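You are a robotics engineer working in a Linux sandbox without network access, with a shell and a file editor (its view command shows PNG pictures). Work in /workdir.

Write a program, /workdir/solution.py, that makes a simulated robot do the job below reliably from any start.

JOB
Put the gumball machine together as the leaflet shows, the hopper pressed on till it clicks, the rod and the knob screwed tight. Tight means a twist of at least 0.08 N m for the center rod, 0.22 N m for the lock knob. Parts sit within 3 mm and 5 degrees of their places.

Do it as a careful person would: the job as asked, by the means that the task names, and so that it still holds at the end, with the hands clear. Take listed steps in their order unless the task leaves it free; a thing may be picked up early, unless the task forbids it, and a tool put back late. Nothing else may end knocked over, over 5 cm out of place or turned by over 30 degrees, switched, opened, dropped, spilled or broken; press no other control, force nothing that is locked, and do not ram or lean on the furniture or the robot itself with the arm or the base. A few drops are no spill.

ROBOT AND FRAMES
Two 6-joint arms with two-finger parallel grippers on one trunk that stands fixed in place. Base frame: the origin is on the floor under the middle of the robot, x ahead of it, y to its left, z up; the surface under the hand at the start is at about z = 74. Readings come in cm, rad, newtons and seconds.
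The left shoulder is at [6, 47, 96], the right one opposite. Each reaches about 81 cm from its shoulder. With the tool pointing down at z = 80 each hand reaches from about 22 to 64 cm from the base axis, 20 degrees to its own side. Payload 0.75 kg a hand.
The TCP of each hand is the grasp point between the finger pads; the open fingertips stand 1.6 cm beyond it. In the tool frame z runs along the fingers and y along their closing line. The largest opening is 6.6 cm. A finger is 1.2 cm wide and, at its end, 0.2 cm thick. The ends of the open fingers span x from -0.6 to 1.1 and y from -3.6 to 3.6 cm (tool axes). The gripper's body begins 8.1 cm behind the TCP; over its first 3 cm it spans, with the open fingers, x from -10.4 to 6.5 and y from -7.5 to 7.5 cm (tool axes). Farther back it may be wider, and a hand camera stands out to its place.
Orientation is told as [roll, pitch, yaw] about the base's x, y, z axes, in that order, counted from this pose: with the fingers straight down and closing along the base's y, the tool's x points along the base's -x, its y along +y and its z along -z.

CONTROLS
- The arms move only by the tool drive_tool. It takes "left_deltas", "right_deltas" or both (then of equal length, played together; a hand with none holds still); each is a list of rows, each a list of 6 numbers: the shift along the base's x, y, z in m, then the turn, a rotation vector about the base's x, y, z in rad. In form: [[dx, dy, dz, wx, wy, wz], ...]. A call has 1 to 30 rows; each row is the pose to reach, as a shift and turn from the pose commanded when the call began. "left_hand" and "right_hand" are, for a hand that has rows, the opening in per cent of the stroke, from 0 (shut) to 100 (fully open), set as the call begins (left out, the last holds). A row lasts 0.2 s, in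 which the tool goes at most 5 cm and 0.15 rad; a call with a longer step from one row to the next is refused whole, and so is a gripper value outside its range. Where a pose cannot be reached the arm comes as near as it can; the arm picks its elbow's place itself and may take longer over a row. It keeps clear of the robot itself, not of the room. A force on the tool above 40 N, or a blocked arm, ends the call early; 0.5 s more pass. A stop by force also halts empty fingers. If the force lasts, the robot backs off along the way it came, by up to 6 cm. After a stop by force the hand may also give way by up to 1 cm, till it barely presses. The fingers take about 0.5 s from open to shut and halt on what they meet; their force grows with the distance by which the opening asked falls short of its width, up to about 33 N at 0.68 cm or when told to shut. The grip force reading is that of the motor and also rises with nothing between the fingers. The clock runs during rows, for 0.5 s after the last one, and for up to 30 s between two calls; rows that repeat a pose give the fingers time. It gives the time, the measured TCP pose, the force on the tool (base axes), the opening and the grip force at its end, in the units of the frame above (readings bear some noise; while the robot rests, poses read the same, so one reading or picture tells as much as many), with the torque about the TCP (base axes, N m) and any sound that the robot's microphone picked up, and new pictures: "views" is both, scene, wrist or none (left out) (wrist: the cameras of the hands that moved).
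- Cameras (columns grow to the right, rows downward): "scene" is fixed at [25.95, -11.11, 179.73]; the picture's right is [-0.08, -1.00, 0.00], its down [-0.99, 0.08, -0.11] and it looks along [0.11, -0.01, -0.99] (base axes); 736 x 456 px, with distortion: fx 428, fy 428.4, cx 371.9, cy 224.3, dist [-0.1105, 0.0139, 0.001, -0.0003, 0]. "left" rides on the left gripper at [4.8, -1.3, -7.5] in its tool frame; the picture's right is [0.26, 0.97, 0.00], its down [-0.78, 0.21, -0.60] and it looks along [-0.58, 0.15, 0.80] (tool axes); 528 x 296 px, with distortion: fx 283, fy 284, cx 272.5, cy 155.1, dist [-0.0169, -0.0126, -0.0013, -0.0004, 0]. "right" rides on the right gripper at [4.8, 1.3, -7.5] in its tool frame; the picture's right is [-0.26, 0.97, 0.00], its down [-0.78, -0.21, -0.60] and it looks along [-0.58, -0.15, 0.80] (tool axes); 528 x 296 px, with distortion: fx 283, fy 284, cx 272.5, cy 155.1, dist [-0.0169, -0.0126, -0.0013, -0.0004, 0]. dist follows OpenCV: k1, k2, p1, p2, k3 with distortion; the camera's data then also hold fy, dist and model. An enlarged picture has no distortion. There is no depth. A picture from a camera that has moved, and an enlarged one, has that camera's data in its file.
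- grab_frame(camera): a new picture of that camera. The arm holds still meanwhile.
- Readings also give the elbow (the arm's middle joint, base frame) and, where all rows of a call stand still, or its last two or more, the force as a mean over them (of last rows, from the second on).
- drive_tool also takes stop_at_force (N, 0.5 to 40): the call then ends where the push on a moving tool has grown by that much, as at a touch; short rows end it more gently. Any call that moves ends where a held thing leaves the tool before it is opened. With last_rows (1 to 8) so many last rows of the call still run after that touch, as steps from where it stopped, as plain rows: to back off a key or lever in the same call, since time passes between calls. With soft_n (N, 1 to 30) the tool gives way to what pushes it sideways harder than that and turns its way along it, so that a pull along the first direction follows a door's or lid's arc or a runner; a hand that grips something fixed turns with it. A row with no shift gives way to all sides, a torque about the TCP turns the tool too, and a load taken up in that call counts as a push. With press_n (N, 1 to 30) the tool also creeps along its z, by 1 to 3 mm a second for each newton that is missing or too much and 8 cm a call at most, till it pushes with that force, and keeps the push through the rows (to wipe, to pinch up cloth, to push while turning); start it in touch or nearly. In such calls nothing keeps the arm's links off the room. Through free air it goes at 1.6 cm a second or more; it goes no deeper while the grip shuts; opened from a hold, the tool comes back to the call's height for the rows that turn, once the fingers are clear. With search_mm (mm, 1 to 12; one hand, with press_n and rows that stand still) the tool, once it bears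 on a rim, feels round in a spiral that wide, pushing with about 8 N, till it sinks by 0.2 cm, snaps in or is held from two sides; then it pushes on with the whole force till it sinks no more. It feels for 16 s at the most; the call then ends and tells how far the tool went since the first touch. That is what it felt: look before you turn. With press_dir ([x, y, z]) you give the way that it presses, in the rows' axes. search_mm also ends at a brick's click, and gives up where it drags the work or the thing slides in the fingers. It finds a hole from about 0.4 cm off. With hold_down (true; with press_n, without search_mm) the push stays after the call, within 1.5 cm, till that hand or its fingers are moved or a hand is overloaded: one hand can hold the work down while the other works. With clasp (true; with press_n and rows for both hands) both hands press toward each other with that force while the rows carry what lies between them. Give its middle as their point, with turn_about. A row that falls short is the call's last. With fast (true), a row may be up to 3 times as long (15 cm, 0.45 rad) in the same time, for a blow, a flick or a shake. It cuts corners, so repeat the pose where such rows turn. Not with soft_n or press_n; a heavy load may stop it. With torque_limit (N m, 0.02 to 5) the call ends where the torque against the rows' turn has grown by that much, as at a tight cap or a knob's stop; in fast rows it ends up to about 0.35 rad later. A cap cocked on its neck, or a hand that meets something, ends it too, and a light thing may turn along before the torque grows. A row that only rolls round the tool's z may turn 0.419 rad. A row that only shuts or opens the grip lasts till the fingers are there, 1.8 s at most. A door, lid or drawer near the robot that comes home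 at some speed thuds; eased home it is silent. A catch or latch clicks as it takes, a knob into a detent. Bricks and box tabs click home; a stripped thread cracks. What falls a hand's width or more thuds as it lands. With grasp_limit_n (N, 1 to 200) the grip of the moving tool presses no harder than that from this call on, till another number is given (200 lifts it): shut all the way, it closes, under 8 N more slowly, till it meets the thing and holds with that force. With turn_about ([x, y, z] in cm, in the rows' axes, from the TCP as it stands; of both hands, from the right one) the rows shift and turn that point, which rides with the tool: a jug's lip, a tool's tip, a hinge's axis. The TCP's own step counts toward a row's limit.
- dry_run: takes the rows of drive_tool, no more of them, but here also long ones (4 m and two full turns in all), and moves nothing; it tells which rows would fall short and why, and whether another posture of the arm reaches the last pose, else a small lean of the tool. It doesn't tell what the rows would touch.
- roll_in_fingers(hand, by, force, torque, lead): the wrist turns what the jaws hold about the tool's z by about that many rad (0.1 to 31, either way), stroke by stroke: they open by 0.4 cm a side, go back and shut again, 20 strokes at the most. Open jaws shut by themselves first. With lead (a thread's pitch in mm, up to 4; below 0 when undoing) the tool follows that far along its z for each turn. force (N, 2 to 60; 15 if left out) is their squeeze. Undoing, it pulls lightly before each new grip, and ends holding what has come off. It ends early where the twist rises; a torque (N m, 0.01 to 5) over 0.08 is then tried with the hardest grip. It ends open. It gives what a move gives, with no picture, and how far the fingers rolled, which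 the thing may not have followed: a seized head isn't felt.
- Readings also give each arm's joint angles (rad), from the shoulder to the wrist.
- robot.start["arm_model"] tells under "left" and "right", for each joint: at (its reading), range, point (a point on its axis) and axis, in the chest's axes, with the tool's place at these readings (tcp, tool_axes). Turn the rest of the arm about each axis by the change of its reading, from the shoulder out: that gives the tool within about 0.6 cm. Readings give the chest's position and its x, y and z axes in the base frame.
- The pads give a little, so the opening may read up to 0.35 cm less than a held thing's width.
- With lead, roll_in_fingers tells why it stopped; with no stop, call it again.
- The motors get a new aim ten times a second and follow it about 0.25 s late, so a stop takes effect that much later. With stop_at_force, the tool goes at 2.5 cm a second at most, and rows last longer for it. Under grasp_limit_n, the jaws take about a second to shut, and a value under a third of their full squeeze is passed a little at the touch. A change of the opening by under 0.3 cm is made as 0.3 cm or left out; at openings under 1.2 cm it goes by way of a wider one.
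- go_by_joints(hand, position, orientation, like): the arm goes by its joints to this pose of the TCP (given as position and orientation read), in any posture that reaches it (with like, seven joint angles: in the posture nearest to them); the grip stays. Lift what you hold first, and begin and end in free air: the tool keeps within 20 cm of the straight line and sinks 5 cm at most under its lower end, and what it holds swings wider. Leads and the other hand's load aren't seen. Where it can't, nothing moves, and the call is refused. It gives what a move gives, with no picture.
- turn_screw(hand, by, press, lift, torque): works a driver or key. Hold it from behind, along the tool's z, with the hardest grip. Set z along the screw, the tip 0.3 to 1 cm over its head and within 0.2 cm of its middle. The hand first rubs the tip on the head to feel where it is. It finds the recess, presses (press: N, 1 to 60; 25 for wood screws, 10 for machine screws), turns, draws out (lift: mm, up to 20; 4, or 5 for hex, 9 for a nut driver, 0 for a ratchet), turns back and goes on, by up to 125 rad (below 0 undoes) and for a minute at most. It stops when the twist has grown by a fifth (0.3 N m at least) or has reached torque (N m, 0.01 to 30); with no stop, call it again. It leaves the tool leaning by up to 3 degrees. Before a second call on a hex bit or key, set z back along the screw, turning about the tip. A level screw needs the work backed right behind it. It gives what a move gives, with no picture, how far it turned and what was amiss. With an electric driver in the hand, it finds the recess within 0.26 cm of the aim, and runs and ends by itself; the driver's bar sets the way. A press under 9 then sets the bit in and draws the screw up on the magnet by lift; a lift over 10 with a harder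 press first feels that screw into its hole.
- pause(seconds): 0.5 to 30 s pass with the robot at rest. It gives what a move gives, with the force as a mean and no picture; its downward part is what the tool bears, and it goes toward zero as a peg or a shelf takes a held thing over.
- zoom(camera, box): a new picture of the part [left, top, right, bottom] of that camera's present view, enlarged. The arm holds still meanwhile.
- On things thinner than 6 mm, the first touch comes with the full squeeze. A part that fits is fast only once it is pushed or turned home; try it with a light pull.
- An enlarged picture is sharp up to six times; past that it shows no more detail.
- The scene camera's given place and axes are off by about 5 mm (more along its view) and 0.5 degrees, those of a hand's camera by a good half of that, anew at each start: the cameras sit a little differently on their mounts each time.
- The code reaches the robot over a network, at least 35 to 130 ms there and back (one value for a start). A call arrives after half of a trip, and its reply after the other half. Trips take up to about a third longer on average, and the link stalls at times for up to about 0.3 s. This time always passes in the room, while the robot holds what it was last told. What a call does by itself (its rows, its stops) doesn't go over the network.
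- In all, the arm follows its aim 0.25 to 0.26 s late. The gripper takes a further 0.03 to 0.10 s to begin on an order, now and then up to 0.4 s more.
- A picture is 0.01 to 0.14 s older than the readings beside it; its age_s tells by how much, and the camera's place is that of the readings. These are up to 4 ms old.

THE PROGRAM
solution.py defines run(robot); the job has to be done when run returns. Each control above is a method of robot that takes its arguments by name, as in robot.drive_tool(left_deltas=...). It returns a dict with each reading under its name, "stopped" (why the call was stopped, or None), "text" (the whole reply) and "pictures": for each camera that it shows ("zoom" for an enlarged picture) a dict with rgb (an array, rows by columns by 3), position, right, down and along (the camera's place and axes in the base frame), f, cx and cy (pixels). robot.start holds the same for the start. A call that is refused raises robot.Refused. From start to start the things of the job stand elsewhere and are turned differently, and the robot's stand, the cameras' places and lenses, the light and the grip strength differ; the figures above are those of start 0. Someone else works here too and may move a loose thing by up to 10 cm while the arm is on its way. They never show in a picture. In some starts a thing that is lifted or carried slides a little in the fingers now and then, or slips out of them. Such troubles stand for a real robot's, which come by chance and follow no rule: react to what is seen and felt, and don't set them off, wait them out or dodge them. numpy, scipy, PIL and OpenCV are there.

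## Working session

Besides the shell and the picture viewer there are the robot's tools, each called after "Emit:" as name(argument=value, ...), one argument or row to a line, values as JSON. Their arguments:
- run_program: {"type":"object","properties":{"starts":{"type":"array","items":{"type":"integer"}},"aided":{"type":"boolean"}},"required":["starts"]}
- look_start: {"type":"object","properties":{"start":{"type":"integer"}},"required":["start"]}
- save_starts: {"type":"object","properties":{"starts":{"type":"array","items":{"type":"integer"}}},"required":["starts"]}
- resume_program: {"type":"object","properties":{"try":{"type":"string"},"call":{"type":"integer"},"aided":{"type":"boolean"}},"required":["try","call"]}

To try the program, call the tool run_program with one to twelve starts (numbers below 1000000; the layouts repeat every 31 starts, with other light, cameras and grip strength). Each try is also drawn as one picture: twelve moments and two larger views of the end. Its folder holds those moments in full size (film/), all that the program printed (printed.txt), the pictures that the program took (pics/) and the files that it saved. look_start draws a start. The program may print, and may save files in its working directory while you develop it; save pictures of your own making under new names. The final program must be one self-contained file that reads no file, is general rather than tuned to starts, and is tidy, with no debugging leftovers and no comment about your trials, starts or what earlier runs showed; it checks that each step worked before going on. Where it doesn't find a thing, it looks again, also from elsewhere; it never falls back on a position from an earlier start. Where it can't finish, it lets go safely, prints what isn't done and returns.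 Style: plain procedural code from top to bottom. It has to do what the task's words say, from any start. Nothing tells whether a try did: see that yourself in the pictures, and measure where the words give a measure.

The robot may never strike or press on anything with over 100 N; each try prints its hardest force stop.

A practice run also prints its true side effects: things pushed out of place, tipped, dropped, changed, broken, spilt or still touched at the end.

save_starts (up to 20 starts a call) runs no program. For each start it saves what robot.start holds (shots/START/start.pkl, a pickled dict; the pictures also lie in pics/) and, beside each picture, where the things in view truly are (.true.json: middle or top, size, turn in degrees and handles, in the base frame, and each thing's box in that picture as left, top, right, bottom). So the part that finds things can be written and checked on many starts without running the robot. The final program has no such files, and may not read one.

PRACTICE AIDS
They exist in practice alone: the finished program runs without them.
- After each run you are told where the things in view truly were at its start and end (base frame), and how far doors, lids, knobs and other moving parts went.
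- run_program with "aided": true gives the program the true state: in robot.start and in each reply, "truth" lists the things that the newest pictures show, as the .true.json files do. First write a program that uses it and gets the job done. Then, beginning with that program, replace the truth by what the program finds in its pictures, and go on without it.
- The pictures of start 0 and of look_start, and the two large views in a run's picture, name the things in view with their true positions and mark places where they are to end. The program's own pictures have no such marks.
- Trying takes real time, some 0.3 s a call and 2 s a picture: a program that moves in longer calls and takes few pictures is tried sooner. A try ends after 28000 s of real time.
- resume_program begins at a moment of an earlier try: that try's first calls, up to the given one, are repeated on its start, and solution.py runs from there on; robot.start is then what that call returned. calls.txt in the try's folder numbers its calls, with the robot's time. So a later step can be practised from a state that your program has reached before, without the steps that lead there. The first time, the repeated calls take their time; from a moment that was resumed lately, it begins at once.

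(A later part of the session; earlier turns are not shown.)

```bash
cd /workdir && cat src/c_pictures.py src/d_filter.py
```

```text
# ---------------------------------------------------------------- pictures

SHADES = np.array([[170, 170, 170], [130, 25, 30], [35, 35, 35], [170, 170, 170], [170, 130, 40], [170, 170, 170],
                   [35, 70, 130], [170, 170, 170], [25, 25, 25]], np.float32)


def camera_pose(picture):
    u, _, vt = np.linalg.svd(np.array([picture["right"], picture["down"], picture["along"]], float).T)
    return pose(picture["position"], u @ vt)


def make_view(picture, camera):
    """A picture without distortion, with its lens and with how much each pixel looks like each material."""
    rgb, f, cx, cy = picture["rgb"], picture["f"], picture["cx"], picture["cy"]
    if picture.get("dist") is not None:
        lens = np.array([[f, 0, cx], [0, picture.get("fy", f), cy], [0, 0, 1.0]])
        plain = np.array([[f, 0, cx], [0, f, cy], [0, 0, 1.0]])
        maps = cv2.initUndistortRectifyMap(lens, np.array(picture["dist"], float), None, plain, rgb.shape[1::-1], cv2.CV_32FC1)
        rgb = cv2.remap(rgb, *maps, cv2.INTER_CUBIC, borderMode=cv2.BORDER_REPLICATE)
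    image = cv2.GaussianBlur(rgb.astype(np.float32), (0, 0), 0.8)
    r, g, b = image.transpose(2, 0, 1)
    gold = ramp((g - b) / (g + b + 20), 0.16, 0.3)
    red = ramp((r - g) / (r + g + 20), 0.08, 0.22) * (1 - gold)
    blue = ramp((b - r) / (b + r + 20), 0.08, 0.25)
    grey, bright = 1 - np.maximum(np.maximum(red, gold), blue), image.max(2)
    black, anything = grey * ramp(bright, 135, 85), np.ones_like(r)
    looks = np.array([anything, red, black, anything, gold, grey * ramp(bright, 35, 70), blue, anything, black])
    return {"rgb": rgb, "image": image, "looks": looks, "camera": camera, "pose": camera_pose(picture), "f": f,
            "centre": np.array([cx, cy], float), "size": np.array(rgb.shape[1::-1])}


def pixels(view, points):
    local = apply(inverse(view["pose"]), points)
    return local[..., :2] / np.maximum(local[..., 2:], 0.3) * view["f"] + view["centre"]


def on_level(view, uv, z):
    """Where the rays through these pixels meet the level z."""
    flat = (np.asarray(uv, float) - view["centre"]) / view["f"]
    ray = np.concatenate([flat, np.ones(flat.shape[:-1] + (1,))], -1) @ view["pose"][:3, :3].T
    return view["pose"][:3, 3] + ray * (z - view["pose"][2, 3]) / ray[..., 2:]


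def render(view, things):
    """Which face shows at each pixel (0: none), and each face's plane, normal, material and thing."""
    width, height = view["size"]
    nearness, index = np.zeros((height, width), np.float32), np.zeros((height, width), np.int32)
    planes, normals, colours, owners = [np.zeros((1, 3))], [np.zeros((1, 3))], [[PLAIN]], [[-1]]
    count, (cx, cy), f = 1, view["centre"], view["f"]
    xs, ys = np.arange(width, dtype=np.float32), np.arange(height, dtype=np.float32)[:, None]
    to_pixels = np.array([[1 / f, 0, -cx / f], [0, 1 / f, -cy / f], [0, 0, 1]])
    for number, (shape, place) in enumerate(things):
        local = inverse(view["pose"]) @ place
        points, normal = apply(local, shape["points"]), shape["normals"] @ local[:3, :3].T
        offset = (normal * points[shape["first"]]).sum(1)
        plane = normal / np.minimum(offset, -1e-6)[:, None] @ to_pixels
        uv = np.clip(points[:, :2] / np.maximum(points[:, 2:], 0.3) * f + view["centre"], -3e4, 3e4)
        fine = np.round(uv * 16).astype(np.int32)
        for k in np.flatnonzero((offset < -1e-3) & (shape["colours"] != GLASS)):
            face = shape["faces"][k]
            x0, y0, w, h = cv2.boundingRect(fine[face] >> 4)
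            x1, y1, x0, y0 = min(x0 + w + 1, width), min(y0 + h + 1, height), max(x0, 0), max(y0, 0)
            if x1 <= x0 or y1 <= y0:
                continue
            mask = np.zeros((y1 - y0, x1 - x0), np.uint8)
            cv2.fillPoly(mask, [fine[face] - np.int32([x0 * 16, y0 * 16])], 1, shift=4)
            a, b, c = plane[k].tolist()
            near = np.minimum(a * xs[x0:x1] + (b * ys[y0:y1] + c), 1 / max(points[face, 2].min(), 0.3))
            mask = mask.view(bool) & (near > nearness[y0:y1, x0:x1])
            nearness[y0:y1, x0:x1][mask] = near[mask]
            index[y0:y1, x0:x1][mask] = count + k
        count += len(plane)
        planes.append(plane)
        normals.append(normal)
        colours.append(shape["colours"])
        owners.append([number] * len(plane))
    return {"index": index, "nearness": nearness, "planes": np.vstack(planes), "normals": np.vstack(normals),
            "colours": np.concatenate(colours), "owners": np.concatenate(owners)}


def edge_normals(view, points, ways):
    way = pixels(view, points + 0.01 * ways) - pixels(view, points)
    return way[:, ::-1] * [1, -1] / (np.linalg.norm(way, axis=1, keepdims=True) + 1e-9)


def edge_samples(view, shape, place, others, margin=5):
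    """Points on the edges of a thing that the camera should see, with their directions and the materials beside them."""
    drawn = render(view, [(shape, place)] + others)
    points = apply(place, shape["points"])
    facing = ((shape["normals"] @ place[:3, :3].T) * (view["pose"][:3, 3] - points[shape["first"]])).sum(1) > 0
    a, b, f1, f2 = shape["edges"].T
    glass = shape["colours"][0] == GLASS
    edges = np.flatnonzero((facing[f1] != facing[f2]) | (shape["sharp"] & (facing[f1] | glass)))
    corners = pixels(view, points)
    sizes = np.minimum(np.linalg.norm(corners[a[edges]] - corners[b[edges]], axis=1), 2000)
    sizes /= np.clip(sizes.sum() / 500, 2, 5)
    ends = np.cumsum(sizes)
    marks = np.arange(0.5, ends[-1])
    which = np.searchsorted(ends, marks)
    share, edges = 1 - (ends[which] - marks) / sizes[which], edges[which]
    ways = points[b[edges]] - points[a[edges]]
    points = points[a[edges]] + ways * share[:, None]
    ways /= np.linalg.norm(ways, axis=1, keepdims=True)
    uv, depth = pixels(view, points), apply(inverse(view["pose"]), points)[:, 2]
    keep = ((uv > 5) & (uv < view["size"] - 6)).all(1) & (depth > 2)
    uv, normals = np.clip(uv, 5, view["size"] - 6), edge_normals(view, points, ways)
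    at = lambda picture, spots: picture[tuple(np.round(spots).astype(int).T[::-1])]
    sides = [at(drawn["index"], uv + side * normals) for side in (-2, 2)]
    gaps = [1 / np.maximum((drawn["planes"][s, :2] * uv).sum(1) + drawn["planes"][s, 2], 1e-4) - depth for s in sides]
    colours = np.column_stack([drawn["colours"][s] for s in sides])
    cover = np.where(drawn["owners"][drawn["index"]] > 0, drawn["nearness"], 0).astype(np.float32)
    keep &= np.minimum(*gaps) > -0.25
    keep &= at(cv2.erode(drawn["nearness"], np.ones((3, 3), np.uint8)), uv) * (depth - 0.25) < 1
    keep &= at(cv2.dilate(cover, np.ones((2 * margin + 1,) * 2, np.uint8)), uv) * (depth - 0.6) < 1
    keep &= (((drawn["normals"][sides[0]] * drawn["normals"][sides[1]]).sum(1) < 0.85) | (np.abs(gaps[0] - gaps[1]) > 0.2)
             | (colours[:, 0] != colours[:, 1]) | glass)
    keep &= ~np.isin(colours, (BLACK, FINGER)).all(1) | (colours == BLACK).all(1)
    return {"points": points[keep], "ways": ways[keep], "colours": colours[keep], "edges": edges[keep], "share": share[keep]}


def edge_merit(view, colours, before, after, step):
    """How well each colour step (0 to 1) suits an edge with these materials at the pixels before and after it."""
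    spot = lambda uv: np.clip(uv + 0.5, 0, view["size"] - 1).astype(int).T[::-1]
    (v0, u0), (v1, u1) = spot(before), spot(after)
    looks = view["looks"][colours[:, 0], v0, u0] * view["looks"][colours[:, 1], v1, u1]
    if step is None:
        step = view["image"][v1, u1] - view["image"][v0, u0]
    else:
        step = step.swapaxes(0, 1)
    size = np.sqrt((step * step).sum(-1))
    wrong = (step * (SHADES[colours[:, 1]] - SHADES[colours[:, 0]])).sum(-1) < 0
    half = np.where(colours[:, 0] == colours[:, 1], 10, np.where(SHADES[colours[:, 0], 1] == SHADES[colours[:, 1], 1], 12, 30))
    return (size / (size + half) * (0.1 + 0.9 * looks) * (1 - 0.8 * wrong)).T


def match_edges(view, edges, width):
    """For each edge point: its normal, how far along that the picture's edge lies, and the merit of the match."""
    uv, normals = pixels(view, edges["points"]), edge_normals(view, edges["points"], edges["ways"])
    reach = int(2.5 * width) + 2
    line = uv[:, None] + np.arange(-reach - 1, reach + 2)[None, :, None] * normals[:, None]
    shade = 0
    for side in (-1.5, 0, 1.5):
        spots = (line + side * (normals[:, ::-1] * [1, -1])[:, None]).astype(np.float32)
        shade = shade + cv2.remap(view["image"], spots[..., 0], spots[..., 1], cv2.INTER_LINEAR, borderMode=cv2.BORDER_REPLICATE) / 3
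    step, line = shade[:, 2:] - shade[:, :-2], line[:, 1:-1]
    size, offsets = np.linalg.norm(step, axis=2), np.arange(-reach, reach + 1)
    merit = edge_merit(view, edges["colours"], line - 2.5 * normals[:, None], line + 2.5 * normals[:, None], step * 1.6)
    merit = merit[:, 1:-1] * (size[:, 1:-1] > size[:, :-2]) * (size[:, 1:-1] >= size[:, 2:])
    merit *= np.exp(-0.5 * (offsets[1:-1] / width) ** 2)
    rows, best = np.arange(len(uv)), merit.argmax(1)
    a, b, c = (size[rows, best + k] for k in range(3))
    return normals, offsets[best + 1] + np.clip((a - c) / (2 * (a - 2 * b + c) - 1e-6), -0.5, 0.5), merit[rows, best]


def pixel_rates(view, points, normals, pivot):
    """How far each point's image moves along its normal for a small shift and turn about the pivot."""
    local = apply(inverse(view["pose"]), points)
    rate = np.column_stack([normals, -(normals * local[:, :2]).sum(1) / local[:, 2]]) * view["f"] / local[:, 2:]
    rate = rate @ view["pose"][:3, :3].T
    return np.hstack([rate, np.cross(points - pivot, rate)])


def shifted(edges, motion):
    return dict(edges, points=apply(motion, edges["points"]), ways=edges["ways"] @ motion[:3, :3].T)


def search_pose(view, edges, pivot, doubt):
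    """A few distinct steps, drawn from the doubt about a thing's pose, that bring its edges near those in the picture."""
    few = slice(None, None, 1 + len(edges["points"]) // 130)
    points, colours = edges["points"][few], edges["colours"][few]
    uv, normals = pixels(view, points), edge_normals(view, points, edges["ways"][few])
    root = np.linalg.cholesky(doubt)
    rates = np.stack([pixel_rates(view, points, np.tile(axis, (len(uv), 1)), pivot) for axis in np.eye(2)], 1) @ root
    _, spread, axes = np.linalg.svd(rates.reshape(-1, 6) / np.sqrt(len(uv)), full_matrices=False)
    rates, root = rates @ axes.T, root @ axes.T
    if spread[0] < 1.5:
        return [np.zeros(6)]
    gap = 2.0
    while np.prod(1 + 3 * spread / gap) > 1500:
        gap *= 1.2
    random = np.random.default_rng(0)
    draws = random.normal(size=(int(np.prod(1 + 3 * spread / gap) * 2) + 100, 6)) * 1.3 * np.minimum(spread / gap, 1)
    for narrowing in range(4):
        spots = uv[:, None] + (rates @ draws.T).transpose(0, 2, 1)
        merit = edge_merit(view, colours, spots - gap * normals[:, None], spots + gap * normals[:, None], None)
        order = np.argsort((draws ** 2).sum(1) / 250 - merit.mean(0))[:300]
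        best = []
        while len(order) and len(best) < (8, 6, 4, 3)[narrowing]:
            best.append(draws[order[0]])
            order = order[np.linalg.norm((draws[order] - best[-1]) * spread, axis=1) > 1.5 * gap]
        draws = np.vstack([best] + [draw + random.normal(size=(60, 6)) * np.minimum(0.45 * gap / spread, 0.7) for draw in best])
        gap = max(2.0, 0.6 * gap)
    return [root @ draw for draw in best]


def refine_pose(view, edges, pivot, doubt, step, widths):
    """Fits edge points to the picture. Gives the step, what the picture tells about it, and the merit of the fit."""
    for width in widths:
        now = shifted(edges, twist(step, pivot))
        normals, offsets, merit = match_edges(view, now, width)
        rates = pixel_rates(view, now["points"], normals, pivot + step[:3])
        blur = 0.02 * view["f"] / length(pivot - view["pose"][:3, 3])
        weights = merit / (0.15 * width ** 2 + blur ** 2) * min(1, 40 / len(merit))
        told = rates.T @ (rates * weights[:, None])
        pull = rates.T @ (weights * offsets) + told @ step
        step = np.linalg.solve(told + np.linalg.inv(doubt), pull)
    return {"step": step, "told": told, "pull": pull, "merit": merit.mean(), "count": len(merit),
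            "surprise": step @ np.linalg.solve(doubt, step)}


def fit_pose(view, shape, place, doubt, others):
    """Where a thing lies in a picture, as a step about its middle from the expected place; None if it is out of sight."""
    pivot = apply(place, shape["middle"])
    edges = edge_samples(view, shape, place, others)
    if len(edges["points"]) < 15:
        return None
    fits = [refine_pose(view, edges, pivot, doubt, step, (3, 3, 2, 2, 1.5)) for step in search_pose(view, edges, pivot, doubt)]
    step = max(fits, key=lambda fit: fit["merit"] - fit["surprise"] / 250)["step"]
    edges = edge_samples(view, shape, twist(step, pivot) @ place, others)
    if len(edges["points"]) < 15:
        return None
    return refine_pose(view, shifted(edges, inverse(twist(step, pivot))), pivot, doubt, step, (2, 2, 1.5, 1.5, 1.5))


# ---------------------------------------------------------------- the filter: frames that hang on one another

FRAMES = ["table", "scene", "left", "right", "left eye", "right eye", "left joints", "right joints"] + list(MESHES)
SLOT = {name: slice(6 * k, 6 * k + 6) for k, name in enumerate(FRAMES)}
SAG = np.array([0.07, 0.07, 0.07, 0.0035, 0.0035, 0.0035])


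def new_world(robot):
    start = robot.start
    world = {"robot": robot, "reply": start, "parent": {}, "local": {}, "doubt": np.eye(6 * len(FRAMES)) * 1e-8,
             "offsets": {}, "read": {}, "mount": {}, "aim": {}, "bias": {}, "way": {}, "lens": {}, "held": {}}
    set_frame(world, "table", None, pose([0, 0, TABLE_Z]), [0, 0, 0.15, 0, 0, 0])
    set_frame(world, "scene", None, camera_pose(start["pictures"]["scene"]), [0.5, 0.5, 1.0, 0.009, 0.009, 0.009])
    for hand in HANDS:
        world["read"][hand] = read_pose(start, hand)
        world["aim"][hand] = joints_for(hand, pose(start[hand + "_position"], DOWN))
        world["mount"][hand] = inverse(world["read"][hand]) @ camera_pose(start["pictures"][hand])
        world["offsets"][hand], world["bias"][hand], world["way"][hand] = np.zeros((3, 6))
        loosen(world, hand + " joints", [0.008, 0.012, 0.012, 0.035, 0.035, 0.05])
        set_frame(world, hand, None, pose(), SAG)
        set_frame(world, hand + " eye", hand, world["mount"][hand], [0.35, 0.35, 0.35, 0.005, 0.005, 0.005])
    for camera, picture in start["pictures"].items():
        world["lens"][camera] = dict(picture, size=np.array(picture["rgb"].shape[1::-1]))
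    return world


def set_frame(world, name, parent, local, spread):
    world["parent"][name], world["local"][name] = parent, local
    world["doubt"][SLOT[name]] = 0
    world["doubt"][:, SLOT[name]] = 0
    loosen(world, name, spread)


def loosen(world, name, spread):
    world["doubt"][SLOT[name], SLOT[name]] += np.diag(np.square(spread) + 1e-8)


def arm_state(world, hand):
    """The tool's pose with the joints' zero errors put right, and how it changes with them."""
    joints = joints_for(hand, world["read"][hand])
    true, rates = forward(hand, joints + world["offsets"][hand])
    return true @ inverse(forward(hand, joints)[0]) @ world["read"][hand], rates


def placed(world, name):
    parent, local = world["parent"][name], world["local"][name]
    if name in HANDS:
        return arm_state(world, name)[0] @ local
    return local if parent is None else placed(world, parent) @ local


def rates_of(world, name, pivot):
    """How a frame shifts at the pivot, and turns, with each number of the filter's state."""
    rates = np.zeros((6, 6 * len(FRAMES)))
    while name is not None:
        place = placed(world, name)
        carry = np.eye(6)
        carry[:3, 3:] = np.cross(np.eye(3), pivot - place[:3, 3]).T
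        rates[:, SLOT[name]] = carry @ np.kron(np.eye(2), place[:3, :3])
        if name in HANDS:
            rates[:, SLOT[name + " joints"]] = carry @ arm_state(world, name)[1]
        name = world["parent"][name]
    return rates


def learn(world, rates, told, pull):
    """Takes in a measurement of rates @ state, given by its information matrix and vector."""
    gain = world["doubt"] @ rates.T @ np.linalg.inv(np.eye(len(told)) + told @ rates @ world["doubt"] @ rates.T)
    step = gain @ pull
    doubt = world["doubt"] - gain @ told @ rates @ world["doubt"]
    world["doubt"] = (doubt + doubt.T) / 2
    for name in world["local"]:
        world["local"][name] = world["local"][name] @ twist(step[SLOT[name]])
    for hand in HANDS:
        world["offsets"][hand] = world["offsets"][hand] + step[SLOT[hand + " joints"]]


def hang(world, name, parent):
    """Hangs a frame on another one, leaving its place and what is known about that as they are."""
    place = placed(world, name)
    change = np.eye(6 * len(FRAMES))
    change[SLOT[name]] = np.kron(np.eye(2), place[:3, :3].T) @ (rates_of(world, name, place[:3, 3])
                                                               - rates_of(world, parent, place[:3, 3]))
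    world["doubt"] = change @ world["doubt"] @ change.T
    world["parent"][name], world["local"][name] = parent, inverse(placed(world, parent)) @ place


def note_reading(world, hand, reading):
    """Takes in a new reading of a hand's pose; the farther it has moved, the less is known of its sag."""
    step = difference(reading, world["read"][hand])
    world["read"][hand] = reading
    kept = np.exp(-(length(step[:3]) + 20 * length(step[3:])) / 25)
    world["local"][hand] = twist(kept * difference(world["local"][hand], pose()))
    world["doubt"][SLOT[hand]] *= kept
    world["doubt"][:, SLOT[hand]] *= kept
    loosen(world, hand, SAG * np.sqrt(1 - kept ** 2))


def call(world, control, **arguments):
    reply = getattr(world["robot"], control)(**arguments)
    if "right_position" in reply:
        world["reply"] = reply
        for hand in HANDS:
            note_reading(world, hand, read_pose(reply, hand))
    return reply


# ---------------------------------------------------------------- looking

def eye_of(camera):
    return camera if camera == "scene" else camera + " eye"


def opening(world, hand):
    return world["reply"][hand + "_gripper_width"]


def snap(world, camera, points=None):
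    """A new picture, enlarged on these points if any are given."""
    if points is None:
        view = make_view(call(world, "grab_frame", camera=camera)["pictures"][camera], camera)
    else:
        view = make_view(call(world, "zoom", camera=camera, box=box_round(world, camera, points))["pictures"]["zoom"], camera)
    if camera in HANDS:
        note_reading(world, camera, view["pose"] @ inverse(world["mount"][camera]))
    view["pose"] = placed(world, eye_of(camera))
    return view


def box_round(world, camera, points):
    lens = world["lens"][camera]
    local = apply(inverse(placed(world, eye_of(camera))), points)
    flat = local[:, :2] / np.maximum(local[:, 2:], 1)
    uv = np.clip(flat * (1 + lens["dist"][0] * np.minimum((flat ** 2).sum(1, keepdims=True), 1)) * lens["f"]
                 + [lens["cx"], lens["cy"]], 0, lens["size"])
    half = lens["size"] / 2 * np.clip(((uv.max(0) - uv.min(0) + 16) / lens["size"]).max(), 1 / 6, 0.98)
    middle = np.clip((uv.min(0) + uv.max(0)) / 2, half, lens["size"] - half)
    return [int(value) for value in np.r_[middle - half, middle + half]]


def outline(world, name, extra=0.0):
    """Points all round a part, pushed outward by the extra distance."""
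    shape = MESHES[name]
    spokes = shape["points"][::1 + len(shape["points"]) // 100] - shape["middle"]
    return apply(placed(world, name), shape["middle"] + spokes * (1 + extra / np.linalg.norm(spokes, axis=1, keepdims=True)))


def in_the_way(world, view, name, shape, place):
    """The other things that show near a thing in a picture."""
    things = [(MESHES[other], placed(world, other)) for other in MESHES if other != name and other in world["local"]]
    eye = view["pose"][:3, 3]

    def cone(thing):
        way = apply(thing[1], thing[0]["middle"]) - eye
        return way / length(way), np.arcsin(min(thing[0]["radius"] / length(way), 1))

    way, width = cone((shape, place))
    things = [thing for thing in things if np.arccos(np.clip(cone(thing)[0] @ way, -1, 1)) < cone(thing)[1] + width]
    return things + [(finger_mesh(opening(world, hand), True), placed(world, hand)) for hand in HANDS if hand != name]


def measure(world, view, name):
    """Fits a part, or a hand's fingers, to a picture, without changing what is known."""
    view["pose"], place = placed(world, eye_of(view["camera"])), placed(world, name)
    shape = finger_mesh(opening(world, name), False) if name in HANDS else MESHES[name]
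    pivot = apply(place, shape["middle"])
    rates = rates_of(world, name, pivot) - rates_of(world, eye_of(view["camera"]), pivot)
    doubt = rates @ world["doubt"] @ rates.T + 1e-8 * np.eye(6)
    fit = fit_pose(view, shape, place, doubt, [] if name in HANDS else in_the_way(world, view, name, shape, place))
    return fit and dict(fit, rates=rates)


def observe(world, view, name):
    """Learns from a picture where a thing is. Tells whether it was seen."""
    fit = measure(world, view, name)
    seen = fit is not None and fit["merit"] > LEAST_MERIT.get(name, 0.3) and fit["surprise"] < 40
    if seen:
        learn(world, fit["rates"], fit["told"], fit["pull"])
    return seen


LEAST_MERIT = {"globe": 0.15, "rod": 0.2}
```

```bash
cd /workdir && cat src/e_moving.py src/f_handling.py
```

```text
# ---------------------------------------------------------------- moving

SPAN = 59.7
FULL_OPENING = 6.6
SLACK = np.array([0.0035, 0.014, 0.008, 0.0045, 0.0045, 0.0045])
BACK_OFF = np.array([0.015, 0.05, 0.03, 0.03, 0.03, 0.03])
BODIES = {"base": (5.0, 5.0, 0.3, 9.0), "cup": (2.5, 2.4, 0, 3.8), "mechanism": (2.8, 1.9, 0, 4.5), "hopper": (5.2, 5.2, 0, 5.0),
          "wheel": (0, 0, 3.4, 2.5), "plate": (0, 0, 3.4, 1.6), "rod": (0, 0, 0.8, 11.0), "globe": (0, 0, 6.0, 9.6),
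          "ring": (0, 0, 4.4, 1.2), "lid": (0, 0, 4.85, 3.1), "knob": (0, 0, 1.4, 2.1), "stand": (2.6, 2.6, 0, 2.5)}
PLINTH = (6.4, 6.4, 0, 1.1)
HAND_POINTS = np.vstack([np.mgrid[-3:3:3j, -7.5:7.5:7j, -12:-8.1:2j].reshape(3, -1).T,
                         np.mgrid[3:6.8:2j, -3.5:3.5:3j, -11:-7.3:2j].reshape(3, -1).T,
                         np.mgrid[-10.4:-5:3j, -4:4:4j, -11:-8.1:2j].reshape(3, -1).T,
                         np.mgrid[-14:-11:2j, -4:4:4j, -16:-11:2j].reshape(3, -1).T,
                         np.mgrid[-4:4:3j, -4:4:3j, -26:-14:4j].reshape(3, -1).T])


class Trouble(Exception):
    pass


def hand_points(width):
    fingers = [(x, side * (width / 2 + y), z) for side in (1, -1) for z, x0, x1, thick in
               ((1.5, -0.15, 0.85, 0.2), (0, -0.7, 1.2, 0.85), (-1.6, -1.3, 1.5, 1.55), (-3.3, -1.9, 1.8, 2.3), (-5.3, -2.7, 3.2, 2.9))
               for x in (x0, x1) for y in (0, thick)]
    return np.vstack([HAND_POINTS, fingers])


def obstacles(world, without=()):
    """The things that stand in the room, each as its pose and the rounded box about it."""
    return [(placed(world, name), body) for name, body in list(BODIES.items()) + [("base", PLINTH)]
            if name in world["local"] and name not in without and world["parent"][name] not in HANDS]


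def sideways_gap(thing, points):
    place, (x, y, radius, _) = thing
    local = np.abs((points[..., :2] - place[:2, 3]) @ turn([0, 0, yaw_of(place)])[:2, :2]) - [x, y]
    return np.linalg.norm(np.maximum(local, 0), axis=-1) + np.minimum(local.max(-1), 0) - radius


def clearance(world, things, points):
    """The least distance from these points to the things and to what leans behind the parts."""
    gaps = [(world["back"] + 0.3 * (points[:, 2] - TABLE_Z) - points[:, 0]).min()]
    for thing in things:
        gaps.append(np.maximum(sideways_gap(thing, points), points[:, 2] - thing[0][2, 3] - thing[1][3]).min())
    return min(gaps)


def in_reach(hand, tool, span=SPAN):
    joints = joints_for(hand, tool)
    return 22 < length(wrist_of(hand, tool)) < span and abs(joints[3]) < 1.2 and 0.3 < joints[4] < 2.1 and abs(joints[5]) < 2.6


def heading(hand, point):
    return float(np.arctan2(point[1] - SHOULDER[hand][1], point[0] - SHOULDER[hand][0]))


def raised(t, height):
    return pose(UP * height) @ t


def joints_to(world, hand, goal):
    """The joint readings at which the tool truly is at the goal; a goal that is too far is drawn in."""
    goal = goal @ inverse(world["local"][hand])
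    wrist = wrist_of(hand, goal)
    too_far = max(1 - np.sqrt(max((SPAN + 0.3) ** 2 - wrist[2] ** 2, 1)) / length(wrist[:2]), 0)
    return joints_for(hand, pose(-too_far * wrist * [1, 1, 0]) @ goal) - world["offsets"][hand]


def percent(width):
    return float(np.clip(100 * width / FULL_OPENING, 0, 100))


def drive(world, hand, aims, width=None, **options):
    """Plays a list of joint aims as rows, with more rows put in where a step would be too long."""
    path = [world["aim"][hand]]
    for aim in aims:
        step = difference(forward(hand, aim)[0], forward(hand, path[-1])[0])
        path += list(np.linspace(path[-1], aim, 2 + int(max(length(step[:3]) / 4.5, length(step[3:]) / 0.135)))[1:])
    if width is not None:
        options[hand + "_hand"] = percent(width)
    for first in range(1, len(path), 22):
        start = forward(hand, world["aim"][hand])[0]
        rows = [(difference(forward(hand, aim)[0], start) * [0.01, 0.01, 0.01, 1, 1, 1]).tolist() for aim in path[first:first + 22]]
        reply = call(world, "drive_tool", **{hand + "_deltas": rows}, **options)
        world["aim"][hand] = path[first:first + 22][-1]
        if reply["stopped"]:
            resume_from_reading(world, hand)
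            break
    return reply


def resume_from_reading(world, hand):
    world["aim"][hand] = joints_for(hand, world["read"][hand]) + world["bias"][hand]


def glide(world, hand, goals, pace=3.5, free=True, **options):
    """Goes along straight lines through the goals. Each joint is led by the slack that its friction makes."""
    joints, here, aims = joints_for(hand, world["read"][hand]), placed(world, hand), []
    for goal in goals:
        step, first, last = difference(goal, here), joints_to(world, hand, here), joints_to(world, hand, goal)
        count = 1 + int(max(length(step[:3]) / pace, np.abs(last - first).max() / 0.12, length(step[3:]) / 0.12))
        shares = np.arange(1, count + 1) / count
        if goal is goals[-1]:
            shares = np.r_[shares[:-1], 1 - np.array([0.45, 0.15, 0, 0]) / count]
        for share in shares:
            rot = forward(hand, first + share * (last - first) + world["offsets"][hand])[0] @ world["local"][hand]
            after = joints_to(world, hand, pose(here[:3, 3] + share * step[:3], rot[:3, :3]))
            world["way"][hand] = np.where(np.abs(after - joints) > 0.002, np.sign(after - joints), world["way"][hand])
            joints = after
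            aims.append(joints + world["bias"][hand] + SLACK * world["way"][hand])
        here = goal
    reply = drive(world, hand, aims, **options)
    if free and not reply["stopped"]:
        world["bias"][hand] = world["bias"][hand] + 0.8 * (joints - joints_for(hand, world["read"][hand]))
    return reply


def settle(world, hand, goal, point, tolerance, tries=8, scale=1.0):
    """Brings a point of the tool close to where the goal has it, coming each time from above and from the same side."""
    for attempt in range(tries):
        joints = joints_to(world, hand, goal)
        way = np.where(joints_to(world, hand, raised(goal, -1)) - joints > 1e-3, 1.0, -1.0)
        way[[0, 3, 5]] = -1
        rest = joints + world["bias"][hand] + SLACK * way
        world["way"][hand] = way
        drive(world, hand, [rest - way * BACK_OFF * scale * share for share in (1, 1, 1, 0.6, 0.3, 0.1, 0, 0)])
        world["bias"][hand] = world["bias"][hand] + (0.9 if attempt == 0 else 0.5) * (joints - joints_for(hand, world["read"][hand]))
        miss = apply(placed(world, hand), point) - apply(goal, point)
        if length(miss[:2]) < tolerance and abs(miss[2]) < max(2 * tolerance, 0.12):
            return True
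    return False


def carried_points(world, hand):
    """Points of a hand and of what it holds, in the tool's frame."""
    points = hand_points(opening(world, hand))
    if hand in world["held"]:
        points = np.vstack([points, apply(inverse(placed(world, hand)), outline(world, world["held"][hand]))])
    return points


def travel(world, hand, goal, **options):
    """Goes up, over everything that stands on the way, and down to the goal."""
    here, points, things = placed(world, hand), carried_points(world, hand), obstacles(world)
    first, last = joints_to(world, hand, here), joints_to(world, hand, goal)
    height = min(here[2, 3], goal[2, 3])
    for share in np.linspace(0, 1, 25):
        place = here[:3, 3] + share * (goal[:3, 3] - here[:3, 3])
        spots = apply(pose(place * [1, 1, 0], forward(hand, first + share * (last - first))[0][:3, :3]), points)
        height = max(height, TABLE_Z + 2 - spots[:, 2].min())
        for thing in things:
            near = sideways_gap(thing, spots) < 2.5
            if near.any():
                height = max(height, thing[0][2, 3] + thing[1][3] + 2.2 - spots[near, 2].min())
    goals = [raised(end, height - end[2, 3]) for end in (here, goal) if end[2, 3] < height - 0.3]
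    if here[2, 3] >= height - 0.3 and goals and length(difference(goal, here)[:2]) < 0.5:
        goals = []
    return glide(world, hand, goals + [goal], **options)


def park(world, hand):
    side = np.sign(SHOULDER[hand][1])
    goal = pose([30, 58 * side, 106], turn([0, 0, 0.4 * side]) @ DOWN)
    if length(difference(goal, placed(world, hand))[:3]) > 4:
        glide(world, hand, [raised(placed(world, hand), max(104 - placed(world, hand)[2, 3], 0)), goal], pace=4.2)


def set_fingers(world, hand, width, rows=4, **options):
    return drive(world, hand, [world["aim"][hand]] * rows, width, **options)


def calibrate(world, hand):
    """Finds how the hand's camera sits, from the fingers in its own pictures."""
    for width in (FULL_OPENING, 3.0):
        set_fingers(world, hand, width)
        tips = [(x, y * (width / 2 + 2), z) for x, z in ((-1.5, 2), (2, -1)) for y in (1, -1)]
        observe(world, snap(world, hand, apply(placed(world, hand), tips)), hand)
    set_fingers(world, hand, FULL_OPENING)


def view_pose(world, hand, name, yaw):
    """A free pose from which the hand's camera has a part in view, with the hand turned as near to this yaw as it can."""
    middle, things, points = apply(placed(world, name), MESHES[name]["middle"]), obstacles(world), hand_points(FULL_OPENING)
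    nearest = 13 + 1.3 * MESHES[name]["radius"]
    towards = heading(hand, middle)
    yaws = towards + np.linspace(-2.4, 2.4, 17)
    choices = [(abs(wrap(way - yaw)) + 3 * lean + extra / 6, way, lean, nearest + extra)
               for way in np.r_[yaw, yaws] for lean in (0, 0.15, 0.3, 0.45) for extra in (0, 3, 6, 10, 15)]
    for _, way, lean, distance in sorted(choices):
        rot = turn([0, 0, way]) @ turn([0, -lean, 0]) @ DOWN
        tool = pose(middle - rot @ (world["mount"][hand][:3, 3] + distance * np.array([-0.47, -0.1 * world["mount"][hand][1, 3], 0.87])), rot)
        if in_reach(hand, tool, SPAN - 1) and clearance(world, things, apply(tool, points)) > 2.5:
            return tool
    raise Trouble(f"there is no place from which to look at the {name}")


# ---------------------------------------------------------------- picking up and putting down

# For each part: the height of the fingertips, the width between them, the opening on the way there, and for a
# part that is taken by its wall the wall's distance from the middle.
GRIPS = {"base": (6.2, 0.58, 3.0, 4.91), "cup": (2.0, 4.8, 6.6, 0), "mechanism": (3.3, 2.27, 4.2, 0), "hopper": (1.8, 0.96, 3.0, 0),
         "wheel": (1.2, 2.14, 4.2, 0), "plate": (0.6, 3.4, 5.2, 0), "rod": (4.6, 1.39, 3.6, 0), "globe": (8.5, 0.25, 2.4, 3.72),
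         "ring": (0.35, 1.08, 3.0, 3.86), "lid": (2.0, 3.17, 5.2, 0), "knob": (0.35, 2.8, 5.0, 0)}
GRIP_STEPS = {"base": 4, "cup": 4, "mechanism": 2, "rod": 6}
TIP = np.array([0.3, 0, 1.5])


def grips(name):
    """The poses, in a part's frame, in which a tool can hold it, each with its lean."""
    height, _, _, wall = GRIPS[name]
    count = GRIP_STEPS.get(name, 24)
    tip = TIP * [name not in ("rod", "knob"), 1, 1]
    for lean in (0, 0.17, 0.33, 0.48, 0.62, 0.75):
        for yaw in np.arange(count) * 2 * np.pi / count:
            for side in ((1, -1) if wall else (0,)):
                spot = turn([0, 0, yaw]) @ [0, side * wall, height + 0.4 * lean] + [0, 0.39 * (name == "mechanism"), 0]
                rot = turn([0, 0, yaw]) @ turn([0, -lean, 0]) @ DOWN
                if name != "base" or spot[1] > -1:
                    yield pose(spot - rot @ tip + turn([0, 0, yaw]) @ [0.8 * lean, 0, 0], rot), lean


def grip_cost(world, things, hand, name, tool):
    """How awkward it is to have the hand at this pose; None where it can't be."""
    if not in_reach(hand, tool):
        return None
    points = apply(tool, hand_points(GRIPS[name][2]))
    room = min(clearance(world, things, points), points[:len(HAND_POINTS), 2].min() - TABLE_Z - 1)
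    if room < 0.6:
        return None
    return 0.2 * abs(joints_for(hand, tool)[5]) + 0.5 * max(3 - room, 0) + 0.15 * max(length(wrist_of(hand, tool)) - 56, 0)


def grip_choices(world, name, hands=HANDS, upright=False):
    """The ways to pick up a part where it is, best first, as (cost, hand, tool pose in the part's frame)."""
    place, things, choices = placed(world, name), obstacles(world, [name]), []
    for grip, lean in grips(name):
        for hand in hands:
            cost = None if upright and lean else grip_cost(world, things, hand, name, place @ grip)
            if cost is not None:
                choices.append((cost + 2.5 * lean + 0.3 * (hand == "left"), hand, grip))
    return sorted(choices, key=lambda choice: choice[0])


def look_at(world, hand, name, extra=1.0):
    return observe(world, snap(world, hand, outline(world, name, extra)), name)


def pick(world, name, hand, grip):
    """Looks at a part, takes it with this grip and lifts it a little. Tells whether it is held."""
    _, width, wide, _ = GRIPS[name]
    park(world, HANDS[hand == "left"])
    travel(world, hand, view_pose(world, hand, name, yaw_of(placed(world, name) @ grip @ pose(rot=DOWN))), width=FULL_OPENING)
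    if not (look_at(world, hand, name, 3.0) and look_at(world, hand, name)):
        return False
    above = BODIES[name][3] - GRIPS[name][0] + 1.5
    travel(world, hand, raised(placed(world, name) @ grip, min(above, 4.5 if name != "rod" else 99)))
    look_at(world, hand, name)
    set_fingers(world, hand, wide, 2)
    settle(world, hand, raised(placed(world, name) @ grip, above), TIP, 0.15, 3)
    glide(world, hand, [placed(world, name) @ grip], pace=1.0)
    print("   pick miss", (difference(placed(world, hand), placed(world, name) @ grip) * [10, 10, 10, 57, 57, 57]).round(1))  # DBG
    set_fingers(world, hand, 0, 6)
    print("   width", opening(world, hand))  # DBG
    take_along(world, hand, name, grip)
    glide(world, hand, [raised(placed(world, hand), 4)], pace=1.5)
    return look_at(world, hand, name) and look_at(world, hand, name)


def take_along(world, hand, name, grip):
    """Hangs a part on the hand whose fingers have just shut on it and drawn it to their middle."""
    local = inverse(placed(world, hand)) @ placed(world, name)
    local[1, 3] -= apply(local @ grip, TIP)[1]
    set_frame(world, name, hand, local, [0.15, 0.15, 0.15, 0.04, 0.04, 0.05])
    world["held"][hand] = name


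def let_go(world, hand, parent, spread):
    name = world["held"].pop(hand)
    hang(world, name, parent)
    loosen(world, name, spread)
    set_fingers(world, hand, GRIPS[name][2], 4)


# ---------------------------------------------------------------- making room and bringing things within reach

WORK_REACH = 51.5


def footprint(name, place):
    """Points round the outside of a part as it stands at this place."""
    x, y, radius, _ = PLINTH if name == "base" else BODIES[name]
    angles = (np.arange(24) + 0.5) * np.pi / 12
    ways = np.column_stack([np.cos(angles), np.sin(angles), np.zeros(24)])
    return apply(place, np.clip(ways * 1.6, -1, 1) * [x, y, 0] + ways * radius)


def mark_out(world):
    """Takes the area that the parts span as the place to work in."""
    points = np.vstack([footprint(name, placed(world, name)) for name in BODIES])
    world["area"] = ConvexHull(points[:, :2]).equations
    world["back"] = max(points[:, 0].max() + 1.5, placed(world, "stand")[0, 3] + 9)


def inside_area(world, points):
    return -(points[..., :2] @ world["area"][:, :2].T + world["area"][:, 2]).max(-1)


def spot_grid():
    return np.mgrid[20:72:1.25, -55:35:1.25, TABLE_Z:TABLE_Z + 1].reshape(3, -1).T


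def from_shoulder(points):
    return np.linalg.norm(points[..., :2] - SHOULDER["right"][:2], axis=-1)


def plan_site(world):
    """Where to slide the base so that the right hand can work upright over it, and which parts lie in its way."""
    base, sites = placed(world, "base"), spot_grid()
    rim = footprint("base", base) - base[:3, 3]
    sites = sites[(from_shoulder(sites) < WORK_REACH - 0.7) & (inside_area(world, sites[:, None] + rim).min(1) > -1.0)]
    shares = np.linspace(0, 1, 15)[:, None, None]
    shifts = shares * (sites - base[:3, 3])
    cost = 0.12 * np.linalg.norm(sites - base[:3, 3], axis=1) + 0.15 * np.abs(from_shoulder(sites) - 48)
    gaps = {}
    for name in BODIES:
        if name not in ("base", "rod") and world["parent"][name] == "table":
            gaps[name] = sideways_gap((base, PLINTH), footprint(name, placed(world, name)) - shifts[3:, :, None]).min((0, 2))
            cost += (gaps[name] < 1.2) * {"stand": 100, "globe": 6, "hopper": 4}.get(name, 3) + 0.5 * ramp(gaps[name], 4, 1)
    best = cost.argmin()
    return sites[best], [name for name in gaps if gaps[name][best] < 1.2]


def plan_relay(world, name, lane=()):
    """A way to pick up a part and a free place for it from which the right hand can fit it."""
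    things, spots = obstacles(world, [name]) + list(lane), spot_grid()
    size = length(footprint(name, pose()).max(0)) if BODIES[name][0] else BODIES[name][2]
    gaps = np.min([sideways_gap(thing, spots) for thing in things], axis=0) - size
    from_base = np.linalg.norm(spots[:, :2] - placed(world, "base")[:2, 3], axis=1)
    costs = 2 * ramp(gaps, 6, 1) + 2 * ramp(from_base, 19, 11) + ramp(from_shoulder(spots), 52, 58) + 0.02 * np.abs(spots[:, 1])
    usable = (gaps > 1.0) & (inside_area(world, spots) > min(size, 4.5) - 1) & (from_shoulder(spots) < 57.5)
    spots = spots[usable][np.argsort(costs[usable])]
    costs, tried, best = np.sort(costs[usable]), [], None
    for cost, hand, grip in grip_choices(world, name):
        kind = (hand, round(grip[2, 2], 2))
        if tried.count(kind) >= 2 or best and cost > best[0]:
            continue
        tried.append(kind)
        reach = np.linalg.norm(spots[:, :2] - SHOULDER[hand][:2], axis=1) < 57.5 + 21 * np.sqrt(1 - min(grip[2, 2] ** 2, 1))
        for spot, spot_cost in list(zip(spots[reach], costs[reach]))[:60:4]:
            for swing in (0, 0.4, -0.4, 0.9, -0.9):
                place = pose(spot, yaw=heading(hand, spot) + swing - yaw_of(grip @ pose(rot=DOWN)))
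                there = grip_cost(world, things, hand, name, place @ grip)
                if there is not None and (best is None or cost + there + spot_cost < best[0]) and plan_fitting(world, name, place, True):
                    best = (cost + there + spot_cost, hand, grip, place)
    return best and best[1:]


def tool_for(world, hand, place):
    """The tool's pose that has the held part at this place."""
    return place @ inverse(world["local"][world["held"][hand]])


def stand_on_table(world, name, spread):
    place = world["local"][name]
    set_frame(world, name, "table", pose(place[:3, 3] * [1, 1, 0], yaw=yaw_of(place)), [spread, spread, 0, 0, 0, 0.2 * spread])


def put_down(world, hand, place):
    name = world["held"][hand]
    travel(world, hand, tool_for(world, hand, raised(place, 3)))
    loosen(world, name, [0.05, 0.05, 0.05, 0.01, 0.01, 0.01])
    look_at(world, hand, name)
    settle(world, hand, tool_for(world, hand, raised(place, 0.3)), TIP, 0.3, 2)
    glide(world, hand, [tool_for(world, hand, raised(place, -0.25))], pace=0.3, free=False)
    let_go(world, hand, "table", np.zeros(6))
    stand_on_table(world, name, 0.3)
    glide(world, hand, [raised(placed(world, hand), BODIES[name][3] - GRIPS[name][0] + 2.5)], pace=1.5)
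```

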